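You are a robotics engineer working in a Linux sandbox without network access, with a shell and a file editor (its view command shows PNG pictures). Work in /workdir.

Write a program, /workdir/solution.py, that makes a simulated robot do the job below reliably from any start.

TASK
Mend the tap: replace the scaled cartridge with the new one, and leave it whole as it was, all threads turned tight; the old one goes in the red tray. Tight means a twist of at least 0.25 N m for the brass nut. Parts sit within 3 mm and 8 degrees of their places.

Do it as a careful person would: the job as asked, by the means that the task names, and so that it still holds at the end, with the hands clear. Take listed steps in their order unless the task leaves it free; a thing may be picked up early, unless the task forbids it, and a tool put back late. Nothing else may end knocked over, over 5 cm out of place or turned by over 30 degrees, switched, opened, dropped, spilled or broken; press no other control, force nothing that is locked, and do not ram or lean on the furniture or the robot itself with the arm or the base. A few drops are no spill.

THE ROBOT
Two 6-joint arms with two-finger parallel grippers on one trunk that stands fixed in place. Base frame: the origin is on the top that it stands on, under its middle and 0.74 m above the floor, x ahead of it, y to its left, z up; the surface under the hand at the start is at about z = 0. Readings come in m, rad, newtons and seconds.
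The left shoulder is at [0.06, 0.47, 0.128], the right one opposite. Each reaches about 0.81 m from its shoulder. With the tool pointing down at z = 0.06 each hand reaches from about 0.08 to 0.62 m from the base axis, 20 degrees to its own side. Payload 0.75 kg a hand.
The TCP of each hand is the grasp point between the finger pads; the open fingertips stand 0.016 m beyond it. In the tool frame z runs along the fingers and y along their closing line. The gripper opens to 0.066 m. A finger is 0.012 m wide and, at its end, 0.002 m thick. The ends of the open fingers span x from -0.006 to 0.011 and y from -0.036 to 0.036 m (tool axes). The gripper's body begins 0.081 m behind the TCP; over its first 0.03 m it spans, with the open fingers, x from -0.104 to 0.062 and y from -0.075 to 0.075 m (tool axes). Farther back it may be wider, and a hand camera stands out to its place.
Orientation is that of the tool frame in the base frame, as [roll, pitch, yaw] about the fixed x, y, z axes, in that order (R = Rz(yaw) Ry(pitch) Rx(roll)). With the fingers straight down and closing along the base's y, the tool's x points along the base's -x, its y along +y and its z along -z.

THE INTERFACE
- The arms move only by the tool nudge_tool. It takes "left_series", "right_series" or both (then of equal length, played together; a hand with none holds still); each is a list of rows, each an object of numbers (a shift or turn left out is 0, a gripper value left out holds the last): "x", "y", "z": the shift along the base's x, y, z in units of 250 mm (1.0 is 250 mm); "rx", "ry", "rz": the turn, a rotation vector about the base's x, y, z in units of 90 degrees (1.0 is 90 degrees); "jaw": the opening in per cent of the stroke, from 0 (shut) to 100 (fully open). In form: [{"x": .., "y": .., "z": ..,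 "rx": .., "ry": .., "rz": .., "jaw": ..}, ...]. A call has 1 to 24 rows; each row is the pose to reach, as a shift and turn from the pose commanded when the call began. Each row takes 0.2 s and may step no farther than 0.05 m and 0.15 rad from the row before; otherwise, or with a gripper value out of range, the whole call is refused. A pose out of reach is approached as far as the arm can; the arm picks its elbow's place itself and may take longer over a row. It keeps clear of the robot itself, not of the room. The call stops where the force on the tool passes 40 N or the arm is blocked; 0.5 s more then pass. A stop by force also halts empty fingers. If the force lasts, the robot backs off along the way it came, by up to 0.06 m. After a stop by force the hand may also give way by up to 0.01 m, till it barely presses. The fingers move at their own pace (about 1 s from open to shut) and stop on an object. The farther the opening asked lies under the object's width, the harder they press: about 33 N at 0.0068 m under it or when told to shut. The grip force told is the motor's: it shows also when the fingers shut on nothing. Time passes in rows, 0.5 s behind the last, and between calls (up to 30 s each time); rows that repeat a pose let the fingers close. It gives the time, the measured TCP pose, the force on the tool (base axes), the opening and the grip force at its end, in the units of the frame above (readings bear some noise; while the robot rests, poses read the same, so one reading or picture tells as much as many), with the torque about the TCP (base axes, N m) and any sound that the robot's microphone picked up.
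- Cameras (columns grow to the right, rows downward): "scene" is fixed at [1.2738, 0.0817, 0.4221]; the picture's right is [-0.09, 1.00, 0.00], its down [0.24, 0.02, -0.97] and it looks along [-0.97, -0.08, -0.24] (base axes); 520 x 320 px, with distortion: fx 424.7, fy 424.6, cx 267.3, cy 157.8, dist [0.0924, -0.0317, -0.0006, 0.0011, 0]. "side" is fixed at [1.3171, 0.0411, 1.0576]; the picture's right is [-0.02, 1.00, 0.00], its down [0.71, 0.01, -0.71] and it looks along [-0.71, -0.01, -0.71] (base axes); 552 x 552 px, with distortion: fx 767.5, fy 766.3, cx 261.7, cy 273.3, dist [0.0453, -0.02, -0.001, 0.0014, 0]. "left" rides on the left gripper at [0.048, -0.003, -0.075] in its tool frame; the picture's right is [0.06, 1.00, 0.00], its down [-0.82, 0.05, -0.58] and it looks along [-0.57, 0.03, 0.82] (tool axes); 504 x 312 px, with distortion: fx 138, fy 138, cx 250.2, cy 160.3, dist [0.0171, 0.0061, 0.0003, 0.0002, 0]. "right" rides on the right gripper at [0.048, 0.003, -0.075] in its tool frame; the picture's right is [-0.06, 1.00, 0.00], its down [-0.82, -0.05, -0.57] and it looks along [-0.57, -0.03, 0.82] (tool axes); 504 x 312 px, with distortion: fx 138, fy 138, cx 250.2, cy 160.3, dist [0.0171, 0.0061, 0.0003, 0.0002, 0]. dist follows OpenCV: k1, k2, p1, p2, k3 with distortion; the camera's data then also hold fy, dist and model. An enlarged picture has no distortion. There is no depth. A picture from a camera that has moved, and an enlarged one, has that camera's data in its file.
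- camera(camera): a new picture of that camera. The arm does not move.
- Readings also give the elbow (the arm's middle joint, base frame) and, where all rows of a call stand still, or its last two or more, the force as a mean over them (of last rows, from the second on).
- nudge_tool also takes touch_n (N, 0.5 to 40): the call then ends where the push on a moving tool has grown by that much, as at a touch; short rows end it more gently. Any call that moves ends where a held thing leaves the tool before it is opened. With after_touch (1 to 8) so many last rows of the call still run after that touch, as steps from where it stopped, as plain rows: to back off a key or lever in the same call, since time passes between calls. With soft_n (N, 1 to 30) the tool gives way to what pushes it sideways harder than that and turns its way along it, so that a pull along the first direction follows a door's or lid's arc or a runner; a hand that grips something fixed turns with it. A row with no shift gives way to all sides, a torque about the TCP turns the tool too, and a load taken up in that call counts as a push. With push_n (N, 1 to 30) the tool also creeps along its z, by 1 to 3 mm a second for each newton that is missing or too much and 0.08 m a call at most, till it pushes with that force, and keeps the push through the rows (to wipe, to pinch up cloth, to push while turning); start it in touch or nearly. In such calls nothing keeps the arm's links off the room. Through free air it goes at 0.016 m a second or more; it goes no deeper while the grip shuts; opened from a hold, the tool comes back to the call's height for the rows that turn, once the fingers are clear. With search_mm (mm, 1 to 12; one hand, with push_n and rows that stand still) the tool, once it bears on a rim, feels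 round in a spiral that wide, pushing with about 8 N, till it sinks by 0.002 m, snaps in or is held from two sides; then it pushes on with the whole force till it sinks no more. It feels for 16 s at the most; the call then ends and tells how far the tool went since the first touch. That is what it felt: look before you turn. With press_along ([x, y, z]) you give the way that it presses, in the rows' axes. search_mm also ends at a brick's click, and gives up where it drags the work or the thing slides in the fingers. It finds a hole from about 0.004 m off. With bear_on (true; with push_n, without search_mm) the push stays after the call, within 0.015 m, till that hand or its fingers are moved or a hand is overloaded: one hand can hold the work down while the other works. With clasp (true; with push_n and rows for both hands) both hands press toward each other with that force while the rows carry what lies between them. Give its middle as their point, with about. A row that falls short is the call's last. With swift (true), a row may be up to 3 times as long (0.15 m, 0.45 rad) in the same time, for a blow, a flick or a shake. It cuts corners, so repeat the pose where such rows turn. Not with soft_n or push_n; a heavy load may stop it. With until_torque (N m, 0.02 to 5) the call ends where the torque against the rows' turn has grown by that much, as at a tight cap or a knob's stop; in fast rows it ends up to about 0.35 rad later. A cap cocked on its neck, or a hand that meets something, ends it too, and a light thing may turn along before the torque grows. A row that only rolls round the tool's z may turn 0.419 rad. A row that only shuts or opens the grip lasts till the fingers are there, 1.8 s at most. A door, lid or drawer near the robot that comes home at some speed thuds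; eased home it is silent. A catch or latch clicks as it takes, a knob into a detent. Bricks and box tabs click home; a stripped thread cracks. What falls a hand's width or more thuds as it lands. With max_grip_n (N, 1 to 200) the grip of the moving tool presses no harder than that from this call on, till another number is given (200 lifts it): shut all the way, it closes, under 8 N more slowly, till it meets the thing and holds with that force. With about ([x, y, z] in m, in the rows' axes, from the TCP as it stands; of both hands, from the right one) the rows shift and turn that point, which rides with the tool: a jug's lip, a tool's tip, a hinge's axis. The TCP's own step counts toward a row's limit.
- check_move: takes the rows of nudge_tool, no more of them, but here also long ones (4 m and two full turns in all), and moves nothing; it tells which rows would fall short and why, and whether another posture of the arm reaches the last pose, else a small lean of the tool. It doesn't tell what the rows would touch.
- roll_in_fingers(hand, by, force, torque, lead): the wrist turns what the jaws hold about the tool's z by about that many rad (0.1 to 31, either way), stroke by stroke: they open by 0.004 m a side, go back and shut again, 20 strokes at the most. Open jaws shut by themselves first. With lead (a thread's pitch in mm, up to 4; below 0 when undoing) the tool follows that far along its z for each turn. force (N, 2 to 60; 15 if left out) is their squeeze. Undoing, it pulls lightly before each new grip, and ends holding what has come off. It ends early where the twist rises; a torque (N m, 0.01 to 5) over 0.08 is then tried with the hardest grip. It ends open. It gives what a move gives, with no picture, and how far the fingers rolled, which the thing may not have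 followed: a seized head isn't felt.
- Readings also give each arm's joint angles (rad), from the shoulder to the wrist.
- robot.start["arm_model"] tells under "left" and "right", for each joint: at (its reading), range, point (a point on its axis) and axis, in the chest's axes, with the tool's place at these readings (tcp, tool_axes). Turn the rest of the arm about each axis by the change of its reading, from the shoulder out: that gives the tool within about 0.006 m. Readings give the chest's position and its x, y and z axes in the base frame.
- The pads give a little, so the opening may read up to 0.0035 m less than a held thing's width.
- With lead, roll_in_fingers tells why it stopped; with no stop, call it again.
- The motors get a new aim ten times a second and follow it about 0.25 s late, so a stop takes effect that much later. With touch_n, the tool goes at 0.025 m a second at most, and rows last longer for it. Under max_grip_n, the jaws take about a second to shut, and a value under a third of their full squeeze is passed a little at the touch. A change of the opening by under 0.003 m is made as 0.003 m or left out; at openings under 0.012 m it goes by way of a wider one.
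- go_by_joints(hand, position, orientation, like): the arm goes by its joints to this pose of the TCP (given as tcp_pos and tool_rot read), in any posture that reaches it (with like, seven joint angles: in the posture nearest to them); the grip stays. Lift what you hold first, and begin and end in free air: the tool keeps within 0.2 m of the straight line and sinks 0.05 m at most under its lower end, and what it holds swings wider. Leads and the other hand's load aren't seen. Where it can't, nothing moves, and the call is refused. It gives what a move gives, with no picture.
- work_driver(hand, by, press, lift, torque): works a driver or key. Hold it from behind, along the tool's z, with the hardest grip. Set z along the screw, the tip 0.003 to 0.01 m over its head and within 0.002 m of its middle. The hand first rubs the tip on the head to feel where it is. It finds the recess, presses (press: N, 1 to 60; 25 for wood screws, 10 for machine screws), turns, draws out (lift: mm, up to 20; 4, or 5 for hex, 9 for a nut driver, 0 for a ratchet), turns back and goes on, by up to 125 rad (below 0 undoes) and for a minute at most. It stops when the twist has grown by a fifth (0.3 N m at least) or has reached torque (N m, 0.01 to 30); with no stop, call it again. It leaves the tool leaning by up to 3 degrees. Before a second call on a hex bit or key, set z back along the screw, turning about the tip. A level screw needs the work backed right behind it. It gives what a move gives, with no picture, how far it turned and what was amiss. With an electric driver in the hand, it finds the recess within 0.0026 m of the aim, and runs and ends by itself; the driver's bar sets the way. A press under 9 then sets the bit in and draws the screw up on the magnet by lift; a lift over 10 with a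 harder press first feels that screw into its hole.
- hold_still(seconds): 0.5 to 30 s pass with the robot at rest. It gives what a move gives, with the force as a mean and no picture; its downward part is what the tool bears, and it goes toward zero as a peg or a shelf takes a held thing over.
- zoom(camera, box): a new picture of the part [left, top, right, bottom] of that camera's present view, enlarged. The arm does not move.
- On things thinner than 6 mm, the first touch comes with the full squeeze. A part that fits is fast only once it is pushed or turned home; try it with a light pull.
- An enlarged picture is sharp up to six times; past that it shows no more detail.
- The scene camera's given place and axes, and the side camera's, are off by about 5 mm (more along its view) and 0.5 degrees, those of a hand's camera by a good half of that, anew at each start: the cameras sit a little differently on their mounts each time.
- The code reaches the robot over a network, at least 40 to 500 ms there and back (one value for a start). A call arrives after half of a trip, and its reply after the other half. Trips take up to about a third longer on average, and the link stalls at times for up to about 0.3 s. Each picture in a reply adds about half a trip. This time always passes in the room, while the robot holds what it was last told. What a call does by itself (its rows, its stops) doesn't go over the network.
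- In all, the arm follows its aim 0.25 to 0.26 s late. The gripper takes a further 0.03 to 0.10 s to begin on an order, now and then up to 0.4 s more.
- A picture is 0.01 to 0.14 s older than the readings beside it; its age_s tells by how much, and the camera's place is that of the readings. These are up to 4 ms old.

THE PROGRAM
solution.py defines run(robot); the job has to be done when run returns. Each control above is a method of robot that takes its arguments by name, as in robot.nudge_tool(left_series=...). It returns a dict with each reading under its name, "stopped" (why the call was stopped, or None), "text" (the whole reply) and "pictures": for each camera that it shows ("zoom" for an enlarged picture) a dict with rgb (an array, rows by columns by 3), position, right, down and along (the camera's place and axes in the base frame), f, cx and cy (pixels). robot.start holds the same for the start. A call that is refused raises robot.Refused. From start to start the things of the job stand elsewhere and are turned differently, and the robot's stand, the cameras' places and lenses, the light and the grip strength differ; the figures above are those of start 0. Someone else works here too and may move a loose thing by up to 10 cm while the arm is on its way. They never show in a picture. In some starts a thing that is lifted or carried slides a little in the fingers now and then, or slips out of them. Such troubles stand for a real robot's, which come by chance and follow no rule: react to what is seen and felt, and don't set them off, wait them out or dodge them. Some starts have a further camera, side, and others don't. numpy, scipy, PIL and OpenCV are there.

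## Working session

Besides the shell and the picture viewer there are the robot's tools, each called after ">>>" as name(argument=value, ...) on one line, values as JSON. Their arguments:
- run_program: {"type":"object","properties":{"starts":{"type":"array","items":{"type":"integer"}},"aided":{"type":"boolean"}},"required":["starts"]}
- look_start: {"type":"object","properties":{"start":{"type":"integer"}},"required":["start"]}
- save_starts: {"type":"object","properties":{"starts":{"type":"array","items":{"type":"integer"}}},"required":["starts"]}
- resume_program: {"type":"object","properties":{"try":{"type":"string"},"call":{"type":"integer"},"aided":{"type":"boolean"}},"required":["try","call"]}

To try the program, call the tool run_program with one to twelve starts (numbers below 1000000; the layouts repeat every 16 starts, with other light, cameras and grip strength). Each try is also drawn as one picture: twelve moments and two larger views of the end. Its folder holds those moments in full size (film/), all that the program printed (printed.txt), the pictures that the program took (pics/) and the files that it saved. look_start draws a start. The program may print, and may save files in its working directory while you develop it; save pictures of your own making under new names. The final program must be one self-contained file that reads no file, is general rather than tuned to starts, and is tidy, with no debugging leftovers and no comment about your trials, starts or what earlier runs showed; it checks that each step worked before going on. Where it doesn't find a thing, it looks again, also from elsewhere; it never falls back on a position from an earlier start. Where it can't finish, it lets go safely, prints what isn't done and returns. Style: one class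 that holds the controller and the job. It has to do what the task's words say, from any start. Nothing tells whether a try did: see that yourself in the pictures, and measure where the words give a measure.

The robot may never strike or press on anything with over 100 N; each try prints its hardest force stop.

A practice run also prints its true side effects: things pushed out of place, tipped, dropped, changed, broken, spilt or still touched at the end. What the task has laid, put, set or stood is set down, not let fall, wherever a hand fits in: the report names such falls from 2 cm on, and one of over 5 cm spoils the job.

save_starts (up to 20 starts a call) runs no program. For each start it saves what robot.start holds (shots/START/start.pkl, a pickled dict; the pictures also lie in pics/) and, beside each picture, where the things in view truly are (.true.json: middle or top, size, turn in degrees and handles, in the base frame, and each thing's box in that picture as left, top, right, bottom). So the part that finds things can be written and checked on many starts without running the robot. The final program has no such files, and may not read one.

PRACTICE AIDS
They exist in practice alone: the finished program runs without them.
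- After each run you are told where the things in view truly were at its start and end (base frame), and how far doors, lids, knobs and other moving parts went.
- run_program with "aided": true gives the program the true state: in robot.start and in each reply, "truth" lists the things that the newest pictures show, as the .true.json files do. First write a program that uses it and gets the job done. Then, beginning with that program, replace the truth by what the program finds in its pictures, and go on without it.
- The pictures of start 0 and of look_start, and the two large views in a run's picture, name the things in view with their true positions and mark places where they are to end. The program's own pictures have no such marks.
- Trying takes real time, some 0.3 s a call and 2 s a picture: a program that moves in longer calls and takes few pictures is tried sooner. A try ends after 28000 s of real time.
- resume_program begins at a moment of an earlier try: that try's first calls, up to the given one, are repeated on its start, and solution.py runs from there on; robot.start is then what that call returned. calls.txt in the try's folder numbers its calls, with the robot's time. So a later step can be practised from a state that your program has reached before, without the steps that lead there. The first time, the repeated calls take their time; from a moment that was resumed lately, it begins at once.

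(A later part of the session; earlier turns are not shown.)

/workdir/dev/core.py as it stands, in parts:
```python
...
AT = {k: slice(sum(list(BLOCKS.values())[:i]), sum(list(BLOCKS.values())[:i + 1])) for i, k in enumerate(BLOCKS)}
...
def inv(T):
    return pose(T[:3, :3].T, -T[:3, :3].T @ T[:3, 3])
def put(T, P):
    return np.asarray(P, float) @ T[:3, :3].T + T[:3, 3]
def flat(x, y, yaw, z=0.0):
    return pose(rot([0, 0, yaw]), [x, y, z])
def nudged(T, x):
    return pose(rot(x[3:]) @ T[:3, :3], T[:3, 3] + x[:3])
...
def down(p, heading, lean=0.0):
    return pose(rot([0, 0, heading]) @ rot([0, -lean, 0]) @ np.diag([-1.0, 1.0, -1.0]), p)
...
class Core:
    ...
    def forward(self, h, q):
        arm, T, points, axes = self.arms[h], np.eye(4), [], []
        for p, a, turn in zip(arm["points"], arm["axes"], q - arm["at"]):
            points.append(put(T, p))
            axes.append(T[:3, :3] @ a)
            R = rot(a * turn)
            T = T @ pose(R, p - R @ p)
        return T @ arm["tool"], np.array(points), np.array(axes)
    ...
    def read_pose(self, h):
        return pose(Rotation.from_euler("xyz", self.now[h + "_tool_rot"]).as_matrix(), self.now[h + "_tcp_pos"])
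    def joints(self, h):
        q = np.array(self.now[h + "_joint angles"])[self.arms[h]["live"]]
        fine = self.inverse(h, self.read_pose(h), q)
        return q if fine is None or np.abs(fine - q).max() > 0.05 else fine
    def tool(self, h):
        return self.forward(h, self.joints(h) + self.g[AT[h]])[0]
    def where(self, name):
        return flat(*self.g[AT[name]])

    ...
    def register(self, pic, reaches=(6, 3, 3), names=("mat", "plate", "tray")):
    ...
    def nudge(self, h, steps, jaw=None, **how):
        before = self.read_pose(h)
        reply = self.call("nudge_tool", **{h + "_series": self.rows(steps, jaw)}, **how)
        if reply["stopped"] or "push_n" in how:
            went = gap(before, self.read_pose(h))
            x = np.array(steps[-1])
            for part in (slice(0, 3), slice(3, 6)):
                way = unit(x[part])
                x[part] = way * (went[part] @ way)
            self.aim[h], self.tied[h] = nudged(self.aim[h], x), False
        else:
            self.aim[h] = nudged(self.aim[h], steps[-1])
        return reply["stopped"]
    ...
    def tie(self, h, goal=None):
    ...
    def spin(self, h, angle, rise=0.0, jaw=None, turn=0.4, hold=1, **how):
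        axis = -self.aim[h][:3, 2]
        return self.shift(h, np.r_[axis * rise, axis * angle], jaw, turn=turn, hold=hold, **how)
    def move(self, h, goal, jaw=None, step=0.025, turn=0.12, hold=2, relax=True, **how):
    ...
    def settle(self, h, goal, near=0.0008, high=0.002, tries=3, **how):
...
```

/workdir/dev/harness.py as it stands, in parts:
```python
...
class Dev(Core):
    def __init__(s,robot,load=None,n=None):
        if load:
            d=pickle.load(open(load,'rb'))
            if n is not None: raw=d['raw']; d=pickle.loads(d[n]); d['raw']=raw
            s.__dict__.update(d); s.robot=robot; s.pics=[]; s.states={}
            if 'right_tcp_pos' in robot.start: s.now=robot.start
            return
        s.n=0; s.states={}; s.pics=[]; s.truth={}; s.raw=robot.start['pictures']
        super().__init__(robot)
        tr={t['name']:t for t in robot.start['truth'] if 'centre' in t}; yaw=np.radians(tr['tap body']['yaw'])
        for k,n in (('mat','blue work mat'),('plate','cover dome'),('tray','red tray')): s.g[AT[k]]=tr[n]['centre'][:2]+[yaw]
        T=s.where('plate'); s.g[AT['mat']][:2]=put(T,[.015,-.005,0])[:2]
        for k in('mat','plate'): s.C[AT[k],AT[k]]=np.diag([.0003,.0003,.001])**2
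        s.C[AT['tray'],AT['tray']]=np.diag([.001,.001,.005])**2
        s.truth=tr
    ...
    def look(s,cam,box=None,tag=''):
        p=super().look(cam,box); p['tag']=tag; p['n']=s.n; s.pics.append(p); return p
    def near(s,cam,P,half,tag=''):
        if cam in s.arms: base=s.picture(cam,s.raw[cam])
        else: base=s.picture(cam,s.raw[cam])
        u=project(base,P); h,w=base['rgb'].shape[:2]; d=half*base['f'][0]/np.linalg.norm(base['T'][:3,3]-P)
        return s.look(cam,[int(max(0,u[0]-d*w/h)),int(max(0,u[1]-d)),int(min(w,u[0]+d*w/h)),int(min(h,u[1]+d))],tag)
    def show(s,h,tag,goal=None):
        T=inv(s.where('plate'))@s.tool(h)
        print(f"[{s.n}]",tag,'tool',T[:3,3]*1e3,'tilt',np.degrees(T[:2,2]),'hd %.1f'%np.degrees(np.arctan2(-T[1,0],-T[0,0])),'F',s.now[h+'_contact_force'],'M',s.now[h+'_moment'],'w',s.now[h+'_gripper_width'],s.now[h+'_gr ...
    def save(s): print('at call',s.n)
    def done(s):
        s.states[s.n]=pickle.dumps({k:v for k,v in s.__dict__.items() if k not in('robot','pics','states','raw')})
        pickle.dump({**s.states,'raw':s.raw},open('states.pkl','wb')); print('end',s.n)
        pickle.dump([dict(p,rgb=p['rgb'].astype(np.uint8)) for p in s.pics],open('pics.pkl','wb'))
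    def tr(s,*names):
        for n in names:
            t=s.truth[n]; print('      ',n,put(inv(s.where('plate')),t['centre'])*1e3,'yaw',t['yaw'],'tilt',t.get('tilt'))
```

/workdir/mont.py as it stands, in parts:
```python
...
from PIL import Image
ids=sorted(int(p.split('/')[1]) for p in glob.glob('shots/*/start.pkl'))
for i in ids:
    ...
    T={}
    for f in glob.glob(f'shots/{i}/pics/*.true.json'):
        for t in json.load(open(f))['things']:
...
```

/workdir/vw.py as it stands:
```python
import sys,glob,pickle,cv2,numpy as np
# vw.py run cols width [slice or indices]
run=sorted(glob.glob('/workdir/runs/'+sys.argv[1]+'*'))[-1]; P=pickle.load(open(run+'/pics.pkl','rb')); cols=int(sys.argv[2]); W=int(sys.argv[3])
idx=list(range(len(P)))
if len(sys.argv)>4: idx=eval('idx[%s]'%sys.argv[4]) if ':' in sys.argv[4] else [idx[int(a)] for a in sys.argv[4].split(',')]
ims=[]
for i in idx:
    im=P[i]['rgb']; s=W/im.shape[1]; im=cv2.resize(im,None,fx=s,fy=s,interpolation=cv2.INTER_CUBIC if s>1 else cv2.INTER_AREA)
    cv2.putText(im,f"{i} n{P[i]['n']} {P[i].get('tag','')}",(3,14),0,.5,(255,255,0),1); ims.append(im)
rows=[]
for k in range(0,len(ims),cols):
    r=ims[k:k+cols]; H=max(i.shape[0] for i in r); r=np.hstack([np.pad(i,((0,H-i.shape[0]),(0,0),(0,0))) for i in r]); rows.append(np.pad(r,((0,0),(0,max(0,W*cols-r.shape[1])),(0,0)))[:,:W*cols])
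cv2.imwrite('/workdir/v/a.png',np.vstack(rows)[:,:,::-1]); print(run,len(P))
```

View /workdir/v/a.png

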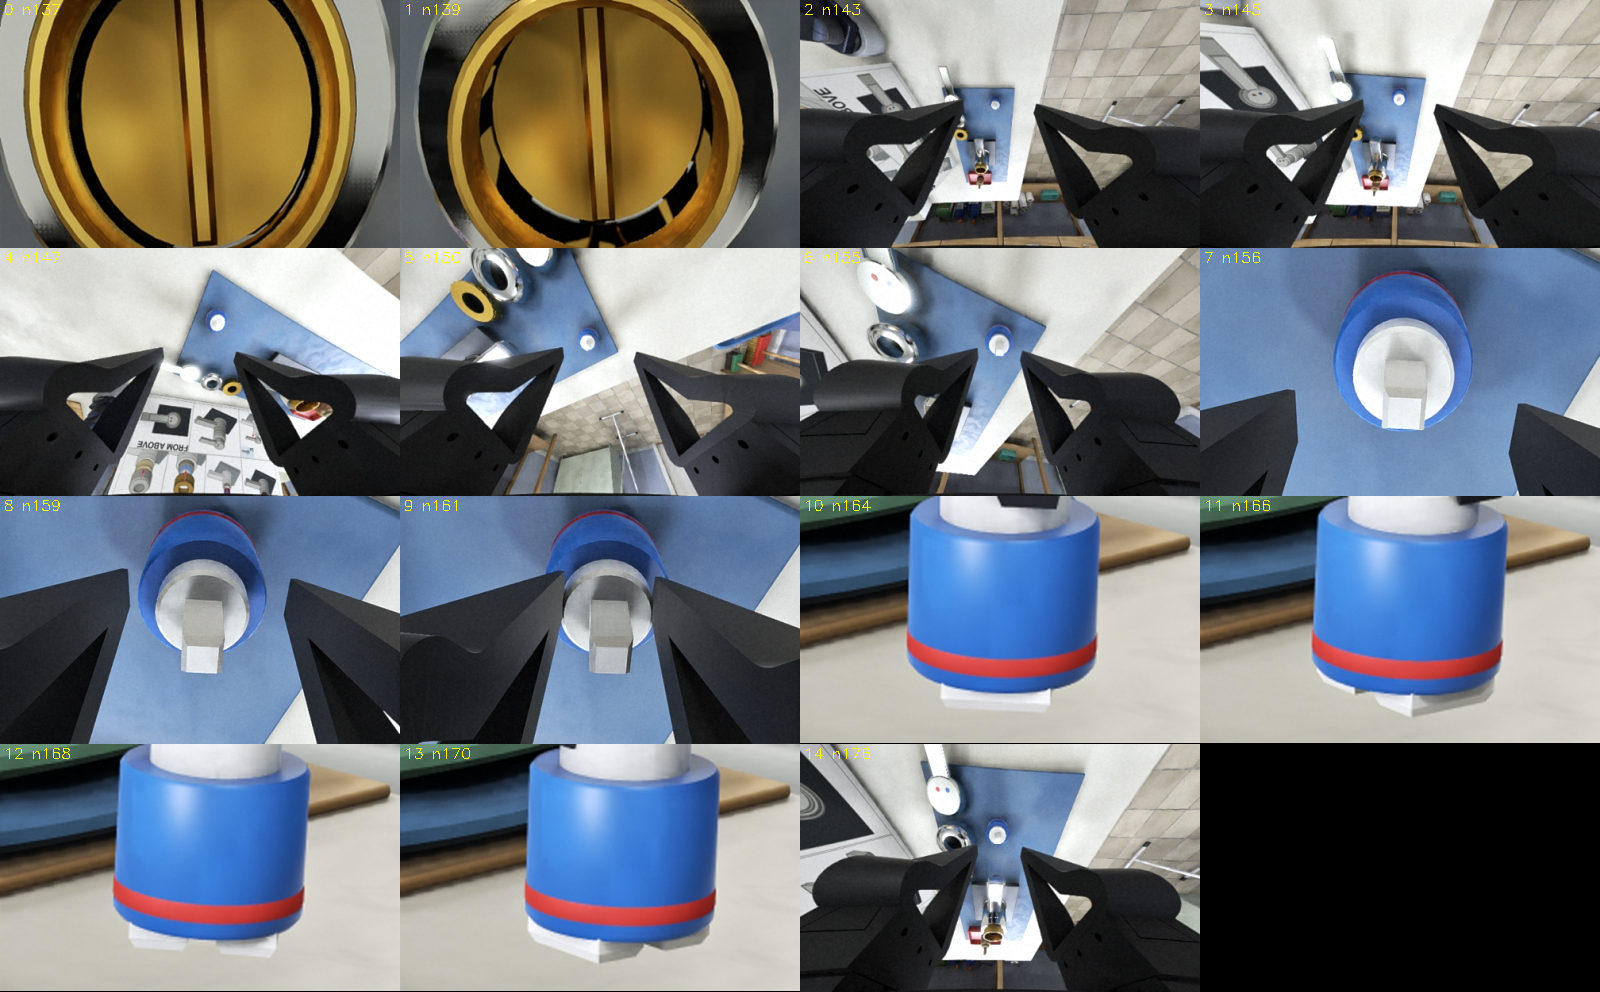

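```bash
cd /workdir && cat > solution.py <<'EOF'
import sys; sys.path.insert(0,'/workdir/dev')
from harness import *
def run(robot):
    b=Dev(robot,'/workdir/runs/020_start0/states.pkl',178); h='right'
    try:
        P=lambda x,y,z:put(b.where('plate'),[x,y,z]); yaw=b.g[AT['plate']][2]; hd=yaw-np.pi/2
        def at(x,y,z,hd): b.move(h,down(P(x,y,z),hd),step=.012); b.settle(h,down(P(x,y,z),hd))
        def grip(w=0): b.nudge(h,[np.zeros(6)],jaw=w)
        def loc(n): return put(inv(b.where('plate')),b.truth[n]['centre'])
        def press(x,y,z,hd,tag):
            keep=b.bias[h].copy(); b.move(h,down(P(x,y,z),hd),step=.006,relax=False); b.bias[h]=keep; b.show(h,tag)
        b.move(h,down(P(.19,.05,.2),hd),jaw=.04); b.move(h,down(P(.19,0,.11),hd)); b.register(b.look(h)); x,y,_=loc('new cartridge'); b.near(h,P(x,y,.05),.03)
        at(x,y,.068,hd); grip(); b.show(h,'stem'); b.near(h,P(x,y,.055),.03); dz=b.tool(h)[2,3]-.008
        b.move(h,down(P(x,y,.14),hd)); b.move(h,down(P(.1,.03,.175),hd)); b.move(h,down(P(0,0,.172),yaw)); b.register(b.look(h)); at(0,0,.167,yaw); b.near('scene',P(0,0,.115),.04); b.tr('new cartridge')
        print('seat',.074+dz)
        press(0,0,.074+dz-.004,yaw,'wrong way'); b.near('scene',P(0,0,.115),.04); b.tr('new cartridge')
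        b.spin(h,-np.pi/2,turn=.2,hold=3); b.show(h,'turned'); b.near('scene',P(0,0,.115),.04); b.tr('new cartridge','tap body')
        press(0,0,.074+dz-.004,hd,'right way'); b.near('scene',P(0,0,.115),.04); b.tr('new cartridge','tap body')
        b.move(h,b.tool(h)); grip(.04); b.show(h,'open'); b.move(h,down(P(0,0,.165),hd),jaw=.066); b.register(b.look(h)); b.near(h,P(0,0,.11),.03); b.tr('new cartridge')
        b.move(h,down(P(.105,.075,.16),yaw)); b.move(h,down(P(.105,.075,.07),yaw)); b.register(b.look(h)); x,y,_=loc('brass nut'); b.near(h,P(x,y,.028),.035)
        at(x,y,.028,yaw); grip(); b.show(h,'nut'); dz=b.tool(h)[2,3]-.008; b.near(h,P(x,y,.028),.035)
        b.move(h,down(P(x,y,.165),yaw)); b.move(h,down(P(0,0,.165),yaw)); b.register(b.look(h)); at(0,0,.145,yaw); at(0,0,.125,yaw); b.near(h,P(0,0,.12),.035); b.tr('brass nut'); print('rest',.096+dz)
        press(0,0,.096+dz-.005,yaw,'on thread'); b.near('scene',P(0,0,.11),.035); b.tr('brass nut'); b.save()
        for k in range(9):
            st=b.spin(h,-3.0,until_torque=.4); b.show(h,'turned'); b.look(h); b.tr('brass nut','tap body')
            if st: break
            grip(.06); b.spin(h,3.0); b.show(h,'back'); grip()
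    finally: b.done()
EOF
```

```text
(no output)
```

>>> resume_program(try="020_start0", call=178, aided=true)

```text
start 0: the program crashed; ended at 397 s after 9 calls; force stops 0; side effects: basin mixer leaflet is still touched; picture: runs/021_start0/film.png
truly, at the start (base frame, m): new cartridge middle [0.331, 0.107, 0.039], turned 154.0 degrees; cover dome middle [0.453, -0.092, 0.104], turned 135.0 degrees; tap lever middle [0.427, -0.066, 0.14], turned 135.0 degrees; red tray top [0.559, -0.233, 0.012], turned 135.0 degrees; tap leaflet middle [0.196, -0.208, 0.133], turned 148.0 degrees; tap body middle [0.433, -0.072, 0.054], turned 135.0 degrees; blue work mat middle [0.445, -0.078, 0.004], turned 135.0 degrees; red tray middle [0.559, -0.233, 0.018], turned 135.0 degrees
truly, at the end (base frame, m): new cartridge middle [0.319, 0.041, 0.039], turned 135.0 degrees; cover dome middle [0.284, -0.023, 0.024], turned 135.0 degrees; brass nut middle [0.328, -0.069, 0.018], turned -107.0 degrees; tap lever middle [0.213, 0.044, 0.026], turned 135.0 degrees; scaled cartridge middle [0.56, -0.232, 0.043], turned 135.0 degrees; red tray top [0.559, -0.233, 0.012], turned 135.0 degrees; tap body middle [0.433, -0.072, 0.054], turned 135.0 degrees; blue work mat middle [0.446, -0.078, 0.004], turned 135.0 degrees; tap leaflet middle [0.197, -0.207, 0.133], turned 148.0 degrees; red tray middle [0.559, -0.233, 0.018], turned 135.0 degrees; green draining board middle [0.349, -0.265, -0.138], turned 45.0 degrees
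   STOP 181 nudge_tool stopped in row 7 (right hand): the arm was blocked (upper arm on something outside); the commanded pose is now
   TEXT 181 nudge_tool ['the right upper arm leant on something, up to 45 N', 'hardest press of base, trunk or arm so far: 44 N']
   STOP 184 nudge_tool stopped in row 9 (right hand): the arm was blocked (upper arm on something outside); the commanded pose is now
   TEXT 184 nudge_tool ['the right upper arm leant on something, up to 43 N', 'hardest press of base, trunk or arm so far: 44 N']
   STOP 185 nudge_tool stopped in row 4 (right hand): the arm was blocked (upper arm on something outside); the commanded pose is now
   TEXT 185 nudge_tool ['the right upper arm leant on something, up to 46 N', 'hardest press of base, trunk or arm so far: 46 N']
   TEXT 186 nudge_tool ['the right upper arm leant on something, up to 35 N', 'hardest press of base, trunk or arm so far: 46 N']
[186] stem tool [201.1 -11.5 131.3] tilt [ 3.1 -8.3] hd -91.0 F [-0.2, -1.5, 0.6] M [-0.06, 0.03, 0.0] w 0.0 25.8 the right upper arm leant on something, up to 35 N hardest press of base, trunk or arm so far: 46 N
end 187
Traceback (most recent call last):
  File "solution.py", line 14, in run
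    b.move(h,down(P(x,y,.14),hd)); b.move(h,down(P(.1,.03,.175),hd)); b.move(h,down(P(0,0,.172),yaw)); b.register(b.look(h)); at(0,0,.167,yaw); b.near('scene',P(0,0,.115),.04); b.tr('new cartridge')
    ~~~~~~^^^^^^^^^^^^^^^^^^^^^^^
  File "/workdir/dev/core.py", line 349, in move
    raise RuntimeError("out of reach")
RuntimeError: out of reach
```

```bash
cd /workdir && python vw.py 021 4 400 :16;  head -28 $(ls -d runs/* | tail -1)/printed.txt | cut -c1-200
```

```text
/workdir/runs/021_start0 3
   STOP 181 nudge_tool stopped in row 7 (right hand): the arm was blocked (upper arm on something outside); the commanded pose is now
   TEXT 181 nudge_tool ['the right upper arm leant on something, up to 45 N', 'hardest press of base, trunk or arm so far: 44 N']
   STOP 184 nudge_tool stopped in row 9 (right hand): the arm was blocked (upper arm on something outside); the commanded pose is now
   TEXT 184 nudge_tool ['the right upper arm leant on something, up to 43 N', 'hardest press of base, trunk or arm so far: 44 N']
   STOP 185 nudge_tool stopped in row 4 (right hand): the arm was blocked (upper arm on something outside); the commanded pose is now
   TEXT 185 nudge_tool ['the right upper arm leant on something, up to 46 N', 'hardest press of base, trunk or arm so far: 46 N']
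   TEXT 186 nudge_tool ['the right upper arm leant on something, up to 35 N', 'hardest press of base, trunk or arm so far: 46 N']
[186] stem tool [201.1 -11.5 131.3] tilt [ 3.1 -8.3] hd -91.0 F [-0.2, -1.5, 0.6] M [-0.06, 0.03, 0.0] w 0.0 25.8 the right upper arm leant on something, up to 35 N hardest press of base, trunk or arm
end 187
Traceback (most recent call last):
  File "solution.py", line 14, in run
    b.move(h,down(P(x,y,.14),hd)); b.move(h,down(P(.1,.03,.175),hd)); b.move(h,down(P(0,0,.172),yaw)); b.register(b.look(h)); at(0,0,.167,yaw); b.near('scene',P(0,0,.115),.04); b.tr('new cartridge')
    ~~~~~~^^^^^^^^^^^^^^^^^^^^^^^
  File "/workdir/dev/core.py", line 349, in move
    raise RuntimeError("out of reach")
RuntimeError: out of reach
```

```bash
cd /workdir && cat > dev/t7.py <<'EOF'
import sys; sys.path.insert(0,'dev')
from harness import *
import json,glob
class R: start={}
for n in (180,181,182,184,185,186):
    b=Dev(R,'runs/021_start0/states.pkl',n); h='right'
    T,p,a=b.forward(h,b.joints(h)+b.g[AT[h]]); L=flat(.197,-.207,np.radians(148))
    print(n,'sh',put(inv(L),p[1])*1e3,'elbow',put(inv(L),p[2])*1e3,'wrist',put(inv(L),p[4])*1e3,b.now['right_elbow'],b.now['stopped'])
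for f in sorted(glob.glob('shots/*/'),key=lambda s:int(s.split('/')[1])):
    t={}
    for j in glob.glob(f+'pics/*.true.json'):
        d=json.load(open(j)); d=d if isinstance(d,list) else d.get('things',d)
        for x in d:
            if 'centre' in x: t[x['name']]=x
    tap=flat(*t['cover dome']['centre'][:2],np.radians(t['cover dome']['yaw'])); l=t.get('tap leaflet'); c=t.get('new cartridge')
    print(f,'leaf',put(inv(tap),l['centre'])*1e3,'%.0f'%(l['yaw']-t['cover dome']['yaw']),l['size'],'cart',put(inv(tap),c['centre'])*1e3 if c else None,c and c['yaw'],c and c['tilt'])
EOF
python dev/t7.py; ls runs/021_start0/film
```

```text
180 sh [-23.  295.7 127.9] elbow [  5.4  59.6 320.3] wrist [  40.  -227.2  401.2] [0.155, -0.2511, 0.3189] None
181 sh [-23.  295.7 127.9] elbow [  3.4  35.5 286.5] wrist [  32.9 -255.8  351.9] [0.169, -0.231, 0.285] stopped in row 7 (right hand): the arm was blocked (upper arm on something outside); the commanded pose is now the measured one
182 sh [-23.  295.7 127.9] elbow [  3.8  35.4 286.5] wrist [  33.7 -255.9  351.5] [0.169, -0.231, 0.285] stopped in row 7 (right hand): the arm was blocked (upper arm on something outside); the commanded pose is now the measured one
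184 sh [-23.  295.7 127.9] elbow [  3.5  36.4 288.1] wrist [  33.8 -260.4  319.4] [0.1692, -0.2319, 0.2869] stopped in row 9 (right hand): the arm was blocked (upper arm on something outside); the commanded pose is now the measured one
185 sh [-23.  295.7 127.9] elbow [  3.3  34.8 285.5] wrist [  33.3 -261.3  322.8] [0.169, -0.2299, 0.2841] stopped in row 4 (right hand): the arm was blocked (upper arm on something outside); the commanded pose is now the measured one
186 sh [-23.  295.7 127.9] elbow [  3.4  36.3 287.9] wrist [  33.5 -259.4  328.7] [0.1691, -0.2318, 0.2859] None
shots/0/ leaf [ 99.7 263.8 133. ] 13 [0.42, 0.193, 0.265] cart [227.  -54.4  39. ] 154.0 0
shots/1/ leaf [108.2 289.2 133. ] -6 [0.42, 0.193, 0.265] cart [239.7 -34.6  39. ] -44.0 0
shots/2/ leaf [ 99.7 251.  133. ] 1 [0.42, 0.193, 0.265] cart [255.3 -82.7  39. ] -169.0 0
shots/3/ leaf [108.9 248.9 133. ] 4 [0.42, 0.193, 0.265] cart [206.5 -49.5  39. ] -152.0 0
shots/4/ leaf [101.8 285.7 133. ] -3 [0.42, 0.193, 0.265] cart [164.   48.1  39. ] 111.0 0
shots/5/ leaf [182.4 233.3 133. ] 4 [0.42, 0.193, 0.265] cart [173.2  40.3  39. ] 97.0 0
shots/6/ leaf [177.5 251.  133. ] -9 [0.42, 0.193, 0.265] cart [224.9  -7.1  39. ] 103.0 0
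shots/8/ leaf [ 87. 251. 133.] -4 [0.42, 0.193, 0.265] cart [ 255.3 -101.1   39. ] 40.0 0
shots/9/ leaf [ 84.1 293.4 133. ] -5 [0.42, 0.193, 0.265] cart [ 114.6 -168.3   17. ] 127.0 90
shots/10/ leaf [ 64.3 285.  133. ] -4 [0.42, 0.193, 0.265] cart [169.    3.5  39. ] -37.0 0
shots/11/ leaf [ 98.3 275.1 133. ] 1 [0.42, 0.193, 0.265] cart [ 118.1 -111.    39. ] 86.0 0
shots/12/ leaf [ 99.  264.5 133. ] 5 [0.42, 0.193, 0.265] cart [255.3 -82.7  39. ] 65.0 0
shots/13/ leaf [ -0.7 219.9 133. ] 0 [0.42, 0.193, 0.265] cart [172.5 -18.4  39. ] -31.0 0
shots/14/ leaf [ 84.9 288.5 133. ] -8 [0.42, 0.193, 0.265] cart [176.1  20.5  39. ] -59.0 0
shots/15/ leaf [ 94.  246.8 133. ] -4 [0.42, 0.193, 0.265] cart [ 177.5 -170.4   17. ] -68.0 90
shots/16/ leaf [ 99.7 263.8 133. ] 13 [0.42, 0.193, 0.265] cart [227.  -54.4  39. ] 154.0 0
shots/17/ leaf [108.2 289.2 133. ] -6 [0.42, 0.193, 0.265] cart [239.7 -34.6  39. ] -44.0 0
shots/20/ leaf [101.8 285.7 133. ] -3 [0.42, 0.193, 0.265] cart [164.   48.1  39. ] 111.0 0
shots/21/ leaf [182.4 233.3 133. ] 4 [0.42, 0.193, 0.265] cart [173.2  40.3  39. ] 97.0 0
shots/22/ leaf [177.5 251.  133. ] -9 [0.42, 0.193, 0.265] cart [224.9  -7.1  39. ] 103.0 0
shots/23/ leaf [ 99.  251.7 133. ] 0 [0.42, 0.193, 0.265] cart [156.3 -92.6  39. ] 116.0 0
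shots/25/ leaf [ 85.6 286.4 133. ] -4 [0.42, 0.193, 0.265] cart [ 114.6 -168.3   17. ] 127.0 90
shots/31/ leaf [ 94.  246.8 133. ] -4 [0.42, 0.193, 0.265] cart [ 177.5 -170.4   17. ] -68.0 90
shots/37/ leaf [182.4 233.3 133. ] 4 [0.42, 0.193, 0.265] cart [173.2  40.3  39. ] 97.0 0
shots/39/ leaf [ 99.  251.7 133. ] 0 [0.42, 0.193, 0.265] cart [156.3 -92.6  39. ] 116.0 0
shots/41/ leaf [ 84.1 293.4 133. ] -5 [0.42, 0.193, 0.265] cart [ 114.6 -168.3   17. ] 127.0 90
shots/55/ leaf [ 98.3 252.4 133. ] 0 [0.42, 0.193, 0.265] cart [156.3 -92.6  39. ] 116.0 0
00_271s.png
01_289s.png
02_289s.png
03_306s.png
04_323s.png
05_323s.png
06_342s.png
07_342s.png
08_362s.png
09_383s.png
10_383s.png
11_397s.png
```

View /workdir/runs/021_start0/film.png

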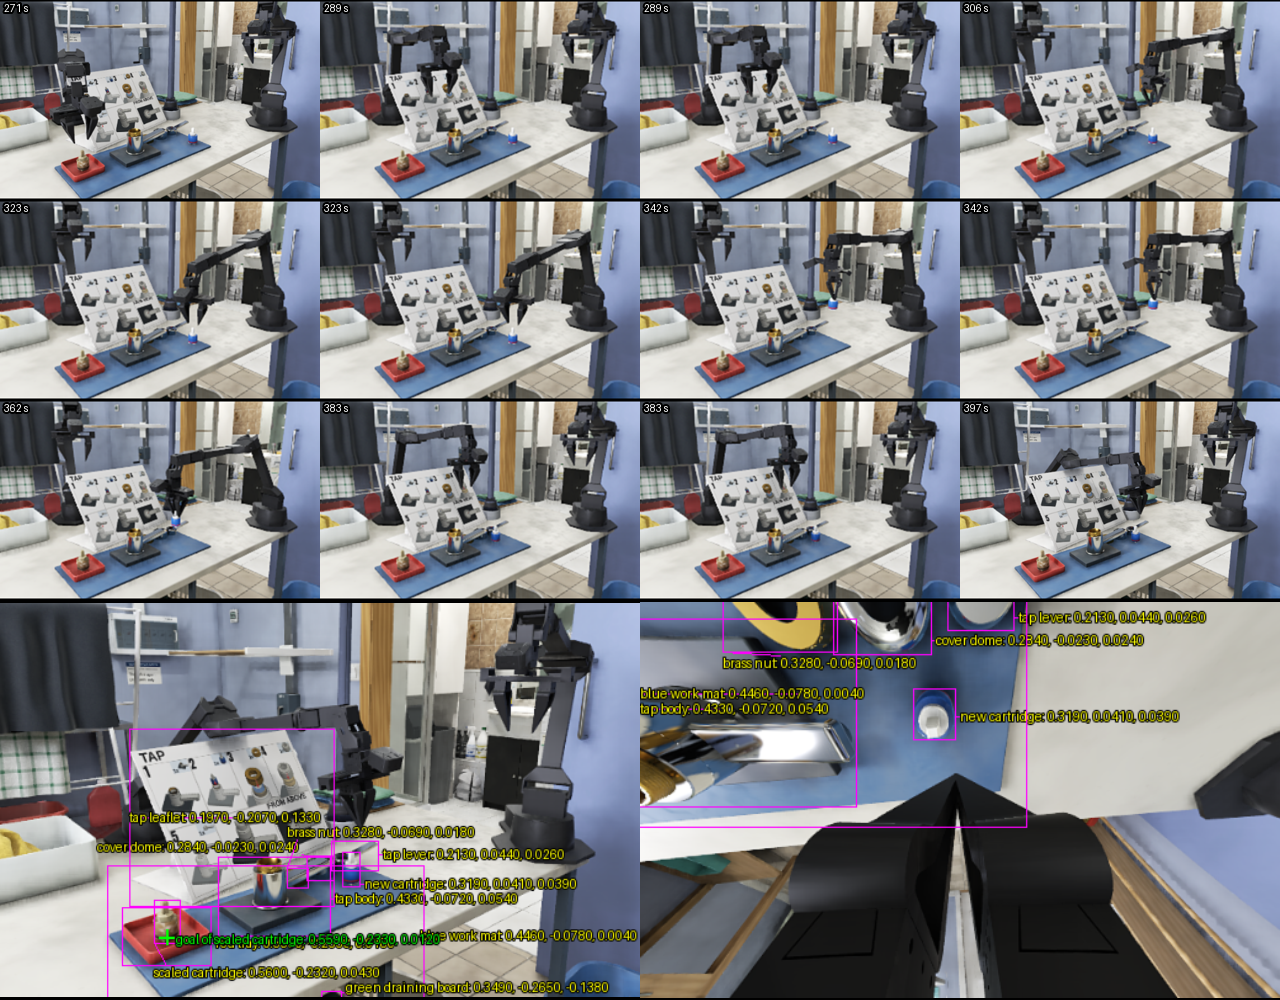

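```bash
cd /workdir && python - <<'EOF'
s=open('solution.py').read()
s=s.replace("def at(x,y,z,hd): b.move(h,down(P(x,y,z),hd),step=.012); b.settle(h,down(P(x,y,z),hd))","L=.2\n        def D(p,hd): return down(p,hd,L)\n        def at(x,y,z,hd): b.move(h,D(P(x,y,z),hd),step=.012); b.settle(h,D(P(x,y,z),hd))")
s=s.replace("b.move(h,down(","b.move(h,D(")
s=s.replace("b.move(h,D(P(0,0,.172),yaw)); b.register(b.look(h)); at(0,0,.167,yaw)","b.move(h,D(P(0,0,.172),hd)); b.register(b.look(h)); at(0,0,.167,hd)")
s=s.replace("""        press(0,0,.074+dz-.004,yaw,'wrong way')""","""        at(0,0,.15,hd); at(0,0,.145,yaw); press(0,0,.074+dz-.004,yaw,'wrong way')""")
s=s.replace("b.spin(h,-np.pi/2,turn=.2,hold=3); b.show(h,'turned')","at(0,0,.145,yaw); at(0,0,.145,hd); b.show(h,'turned')")
s=s.replace("        b.move(h,D(P(.105,.075,.16),yaw))","        L=0; b.move(h,D(P(.105,.075,.16),yaw))")
open('solution.py','w').write(s)
s=open('dev/core.py').read()
s=s.replace("""        if reply["stopped"] or "push_n" in how:""","""        if "the measured one" in (reply["stopped"] or ""):
            self.aim[h], self.tied[h] = self.read_pose(h), False
        elif reply["stopped"] or "push_n" in how:""")
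open('dev/core.py','w').write(s)
EOF
```

```text
(no output)
```

>>> resume_program(try="020_start0", call=178, aided=true)

```text
start 0: the program ran to its end; ended at 543 s after 82 calls; force stops 0; side effects: tp ring is still touched; picture: runs/022_start0/film.png
truly, at the start (base frame, m): new cartridge middle [0.331, 0.107, 0.039], turned 154.0 degrees; cover dome middle [0.453, -0.092, 0.104], turned 135.0 degrees; tap lever middle [0.427, -0.066, 0.14], turned 135.0 degrees; red tray top [0.559, -0.233, 0.012], turned 135.0 degrees; tap leaflet middle [0.196, -0.208, 0.133], turned 148.0 degrees; tap body middle [0.433, -0.072, 0.054], turned 135.0 degrees; blue work mat middle [0.445, -0.078, 0.004], turned 135.0 degrees; red tray middle [0.559, -0.233, 0.018], turned 135.0 degrees
truly, at the end (base frame, m): new cartridge middle [0.453, -0.091, 0.105], turned 136.0 degrees; cover dome middle [0.284, -0.023, 0.024], turned 135.0 degrees; brass nut middle [0.453, -0.091, 0.102], turned -126.0 degrees; tap lever middle [0.213, 0.045, 0.026], turned 135.0 degrees; scaled cartridge middle [0.56, -0.231, 0.043], turned 135.0 degrees; red tray top [0.559, -0.233, 0.012], turned 135.0 degrees; tap body middle [0.433, -0.071, 0.054], turned 135.0 degrees; blue work mat middle [0.446, -0.078, 0.004], turned 135.0 degrees; red tray middle [0.559, -0.233, 0.018], turned 135.0 degrees; tap leaflet middle [0.197, -0.207, 0.133], turned 148.0 degrees; green draining board middle [0.349, -0.265, -0.138], turned 45.0 degrees
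.02] w 0.049 32.6 
       brass nut [  0.3  -0.5 106. ] yaw -107.0 tilt 0
at call 228
[229] turned tool [  0.7  -0.1 116.7] tilt [-0.  -0.5] hd -171.6 F [4.4, 3.9, 2.0] M [-0.38, 0.19, 0.03] w 0.0487 32.6 
       brass nut [  0.3  -0.5 106. ] yaw 82.0 tilt 0
       tap body [27.9 -1.2 54. ] yaw 135.0 tilt 0
[232] back tool [  0.6   0.2 117.2] tilt [ 0.  -0.5] hd -0.4 F [-0.4, -0.8, -1.4] M [0.07, -0.05, -0.03] w 0.0598 0.1 
[234] turned tool [ -0.    0.1 117.2] tilt [-0.1 -0.7] hd -171.6 F [5.5, 4.7, 0.4] M [-0.27, 0.2, 0.04] w 0.0487 32.7 
       brass nut [  0.3  -0.5 105. ] yaw -90.0 tilt 0
       tap body [28.6 -0.5 54. ] yaw 135.0 tilt 0
[237] back tool [  0.7   0.1 118.4] tilt [ 0.  -0.8] hd -0.4 F [-0.3, -0.3, -0.6] M [0.05, -0.02, 0.0] w 0.0595 0.0 
[239] turned tool [ -0.3   0.3 118.4] tilt [-0.2 -0.8] hd -171.6 F [5.0, 4.6, 2.7] M [-0.39, 0.2, 0.07] w 0.0493 33.0 
       brass nut [  0.3  -0.5 104. ] yaw 98.0 tilt 0
       tap body [28.6 -0.5 54. ] yaw 135.0 tilt 0
[242] back tool [  0.4   0.7 121.2] tilt [ 0.1 -0.8] hd -0.5 F [0.2, -0.1, -1.0] M [-0.05, 0.09, -0.03] w 0.0605 0.1 
[244] turned tool [ -0.2   0.2 121.3] tilt [-0.2 -0.9] hd -171.6 F [2.6, 1.9, 0.2] M [-0.23, 0.06, 0.04] w 0.0487 32.6 
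       brass nut [  0.3  -0.5 103. ] yaw -72.0 tilt 0
       tap body [28.6 -0.5 54. ] yaw 135.0 tilt 0
[247] back tool [  0.6   0.  121.7] tilt [ 0. -1.] hd -0.4 F [-0.9, -0.3, -0.7] M [-0.02, 0.0, -0.04] w 0.0595 0.0 
[249] turned tool [ -0.    0.4 122.3] tilt [-0.2 -1. ] hd -171.9 F [2.4, 1.9, 0.1] M [-0.24, 0.13, 0.04] w 0.0487 32.7 
       brass nut [  0.3  -0.5 103. ] yaw 115.0 tilt 0
       tap body [28.6 -0.5 54. ] yaw 135.0 tilt 0
[252] back tool [  1.   -0.1 122.4] tilt [ 0.1 -1.3] hd -0.2 F [4.0, 3.7, 1.4] M [-0.06, 0.08, -0.01] w 0.0598 0.0 
[254] turned tool [ -0.6   0.2 122.7] tilt [-0.1 -1.1] hd -171.6 F [1.5, 0.6, -0.5] M [-0.28, 0.12, 0.04] w 0.0487 32.2 
       brass nut [  0.3  -0.5 102. ] yaw -55.0 tilt 0
       tap body [28.6 -0.5 54. ] yaw 135.0 tilt 0
[257] back tool [  0.6  -0.1 122.9] tilt [ 0.  -1.3] hd -0.4 F [-0.6, -0.3, 0.5] M [0.03, -0.01, -0.03] w 0.0598 0.0 
   STOP 259 nudge_tool stopped in row 6 (right hand): the torque grew by the amount asked; the commanded pose is now the measured one
[259] turned tool [ -0.8   3.9 122.6] tilt [-0.3 -0.1] hd -78.1 F [-5.0, -5.4, 4.8] M [-0.14, -0.05, -0.5] w 0.0484 32.6 
       brass nut [  0.3  -0.5 102. ] yaw -126.0 tilt 0
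       tap body [28.6 -0.5 54. ] yaw 135.0 tilt 0
end 260
```

```bash
cd /workdir && python vw.py 022 4 400 :16;  head -24 $(ls -d runs/* | tail -1)/printed.txt | cut -c1-200
```

```text
/workdir/runs/022_start0 23
[186] stem tool [187.9   1.   67.4] tilt [ -0.  -11.2] hd -89.9 F [-1.6, -2.2, 0.3] M [0.06, -0.01, 0.02] w 0.0077 33.3 
       new cartridge [ -1.1  -0.5 138. ] yaw 136.0 tilt 0
seat 0.1334388253667192
[198] wrong way tool [ -0.9  -0.2 136.6] tilt [11.3 -0.7] hd 0.3 F [5.4, 3.4, 5.2] M [-0.1, 0.14, 0.0] w 0.0077 32.2 
       new cartridge [ -0.4   0.2 109. ] yaw -134.0 tilt 0
[202] turned tool [  0.3   0.3 145.4] tilt [ -0.  -11.3] hd -90.0 F [2.4, 1.9, 1.0] M [-0.11, 0.09, 0.0] w 0.0077 33.4 
       new cartridge [  0.3  -0.5 118. ] yaw 136.0 tilt 1
       tap body [27.9  0.2 54. ] yaw 135.0 tilt 0
[204] right way tool [ -0.1   0.3 132.5] tilt [  0.1 -11.5] hd -90.2 F [-1.8, -0.2, 11.2] M [-0.29, 0.13, -0.03] w 0.0077 32.9 
       new cartridge [  0.3  -0.5 105. ] yaw 136.0 tilt 1
       tap body [27.9  0.2 54. ] yaw 135.0 tilt 0
[207] open tool [ -0.3   0.3 132.8] tilt [ -0.1 -11.5] hd -90.1 F [0.9, 1.1, 0.3] M [0.05, 0.02, 0.02] w 0.0397 0.1 
       new cartridge [  0.3  -0.5 105. ] yaw 136.0 tilt 0
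[219] nut tool [103.7  72.1  28.2] tilt [-0.1 -0.3] hd 0.1 F [0.1, -0.2, -0.5] M [0.02, -0.01, 0.0] w 0.049 32.6 
       brass nut [  0.3  -0.5 113. ] yaw -107.0 tilt 0
rest 0.11623287833043042
[227] on thread tool [ -0.7  -0.1 117.3] tilt [-0.1 -0.2] hd 0.0 F [4.8, 4.2, 4.0] M [-0.39, 0.31, -0.02] w 0.049 32.6 
       brass nut [  0.3  -0.5 106. ] yaw -107.0 tilt 0
at call 228
[229] turned tool [  0.7  -0.1 116.7] tilt [-0.  -0.5] hd -171.6 F [4.4, 3.9, 2.0] M [-0.38, 0.19, 0.03] w 0.0487 32.6 
       brass nut [  0.3  -0.5 106. ] yaw 82.0 tilt 0
       tap body [27.9 -1.2 54. ] yaw 135.0 tilt 0
[232] back tool [  0.6   0.2 117.2] tilt [ 0.  -0.5] hd -0.4 F [-0.4, -0.8, -1.4] M [0.07, -0.05, -0.03] w 0.0598 0.1 
[234] turned tool [ -0.    0.1 117.2] tilt [-0.1 -0.7] hd -171.6 F [5.5, 4.7, 0.4] M [-0.27, 0.2, 0.04] w 0.0487 32.7 
```

View /workdir/v/a.png

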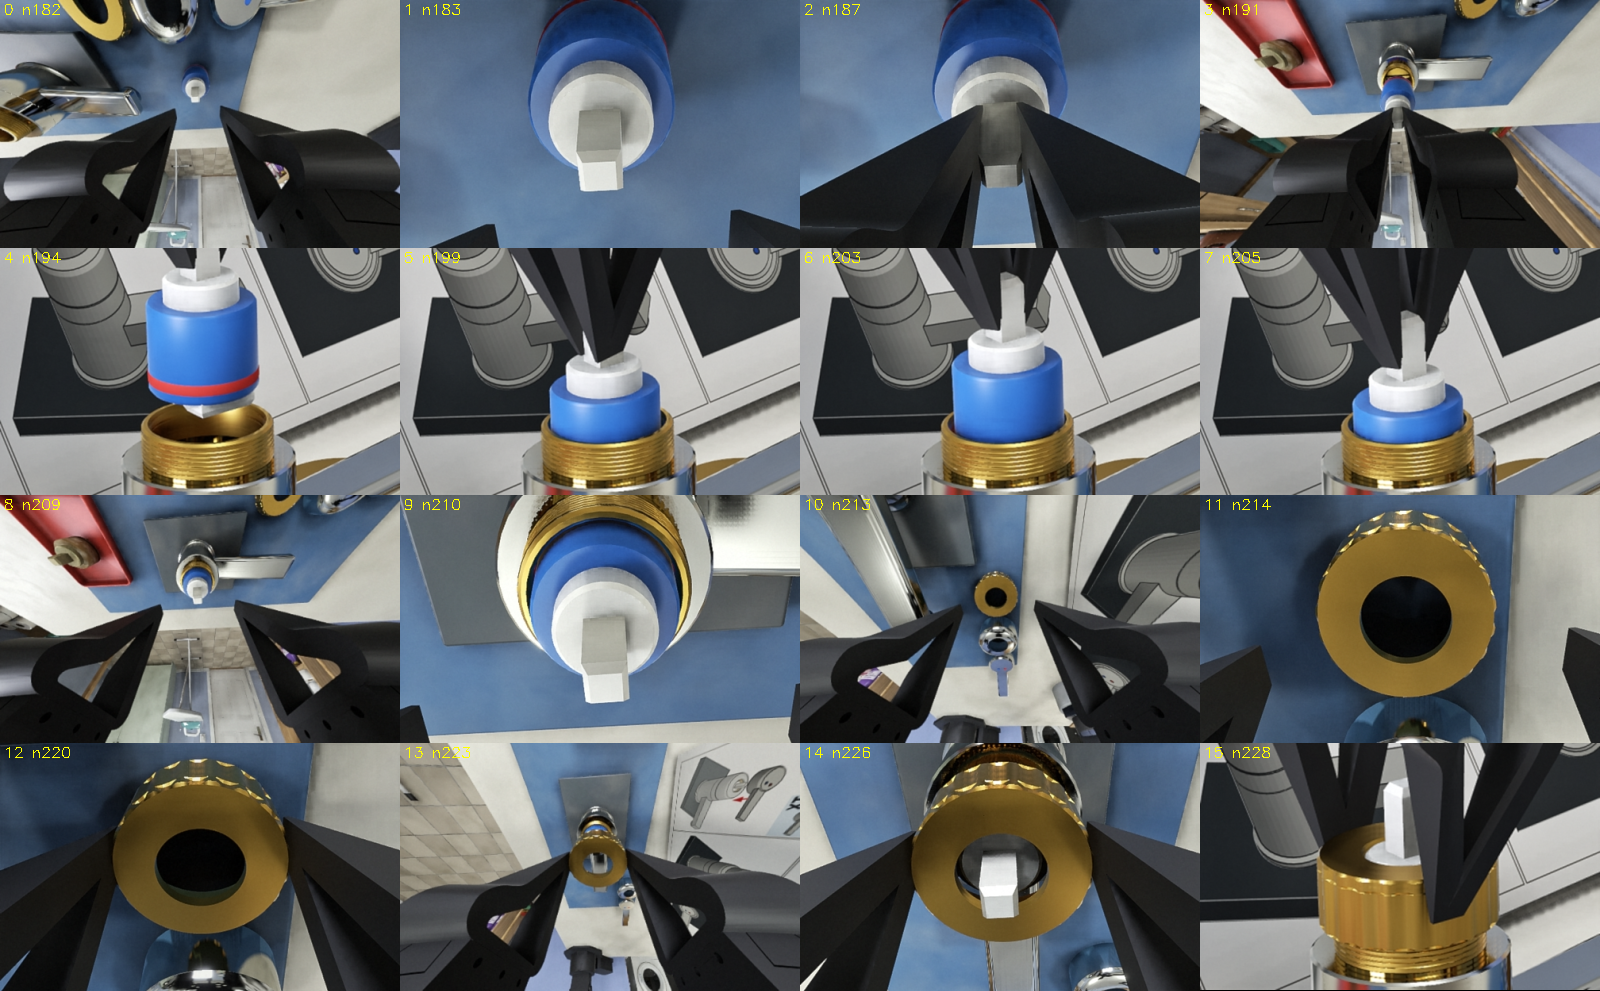

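```bash
cd /workdir && cat > solution.py <<'EOF'
import sys; sys.path.insert(0,'/workdir/dev')
from harness import *
def run(robot):
    b=Dev(robot,'/workdir/runs/022_start0/states.pkl',260); h='right'
    try:
        P=lambda x,y,z:put(b.where('plate'),[x,y,z]); yaw=b.g[AT['plate']][2]; hd=yaw-np.pi/2
        L=0
        def D(p,hd): return down(p,hd,L)
        def at(x,y,z,hd): b.move(h,D(P(x,y,z),hd),step=.012); b.settle(h,D(P(x,y,z),hd))
        def grip(w=0): b.nudge(h,[np.zeros(6)],jaw=w)
        def loc(n): return put(inv(b.where('plate')),b.truth[n]['centre'])
        def press(x,y,z,hd,tag):
            keep=b.bias[h].copy(); b.move(h,D(P(x,y,z),hd),step=.006,relax=False); b.bias[h]=keep; b.show(h,tag)
        b.move(h,b.tool(h)); b.show(h,'relaxed')
        for k in range(6):
            b.spin(h,-.03,hold=2); b.show(h,'more'); b.look(h); b.tr('brass nut','tap body')
            if abs(b.now['right_moment'][2])>.75: break
        b.move(h,b.tool(h)); grip(.066); b.show(h,'open'); b.move(h,D(P(0,0,.165),hd)); b.tie(h); b.register(b.look(h)); b.near(h,P(0,0,.11),.035); b.tr('brass nut','tap body')
        b.move(h,D(P(.167,.075,.16),yaw)); b.move(h,D(P(.167,.075,.075),yaw)); b.register(b.look(h)); x,y,_=loc('cover dome'); b.near(h,P(x,y,.03),.04)
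        at(x,y,.032,yaw); b.near(h,P(x,y,.03),.04); grip(); b.show(h,'dome'); dz=b.tool(h)[2,3]-.008; b.near(h,P(x,y,.035),.04)
        b.move(h,D(P(x,y,.17),yaw)); b.move(h,D(P(0,0,.17),yaw)); b.register(b.look(h)); at(0,0,.145,yaw); print('rest',.088+dz)
        press(0,0,.088+dz-.003,yaw,'dome on'); b.near('scene',P(0,0,.11),.035); b.tr('cover dome')
        for k in range(3):
            st=b.spin(h,-3.0,until_torque=.2); b.show(h,'turned'); b.look(h); b.tr('cover dome','tap body')
            if st: break
            grip(.066); b.spin(h,3.0); grip()
        T=b.tool(h); b.move(h,nudged(T,np.r_[0,0,.008,0,0,0]),relax=False); b.show(h,'pull'); b.look(h); b.tr('cover dome'); b.move(h,T); b.bias[h]*=0
        grip(.066); b.move(h,D(P(0,0,.165),yaw)); b.tie(h); b.register(b.look(h)); b.near(h,P(0,0,.115),.035); b.tr('cover dome','new cartridge')
        b.move(h,D(P(.228,.075,.16),yaw)); b.move(h,D(P(.228,.075,.075),yaw)); b.register(b.look(h)); x,y,_=loc('tap lever'); x-=.0365; b.near(h,P(x+.02,y,.03),.05)
        at(x,y,.029,yaw); grip(); b.show(h,'lever'); dz=b.tool(h)[2,3]-.008; b.near(h,P(x,y,.035),.04)
        b.move(h,D(P(x,y,.17),yaw)); b.move(h,D(P(0,0,.17),yaw)); b.register(b.look(h)); at(0,0,.163,yaw); b.near('scene',P(0,0,.13),.035); print('rest',.122+dz); b.save()
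        for z in (.004,0,-.004,-.008,-.012):
            press(0,0,.122+dz+z,yaw,'lever on %.3f'%z); b.look(h); b.tr('tap lever')
        b.near('scene',P(0,0,.13),.035); b.move(h,b.tool(h)); grip(.066); b.move(h,D(P(0,0,.175),yaw)); b.move(h,D(P(0,.08,.22),hd)); b.near('scene',P(0,0,.13),.035); b.tr('tap lever')
    finally: b.done()
EOF
```

```text
(no output)
```

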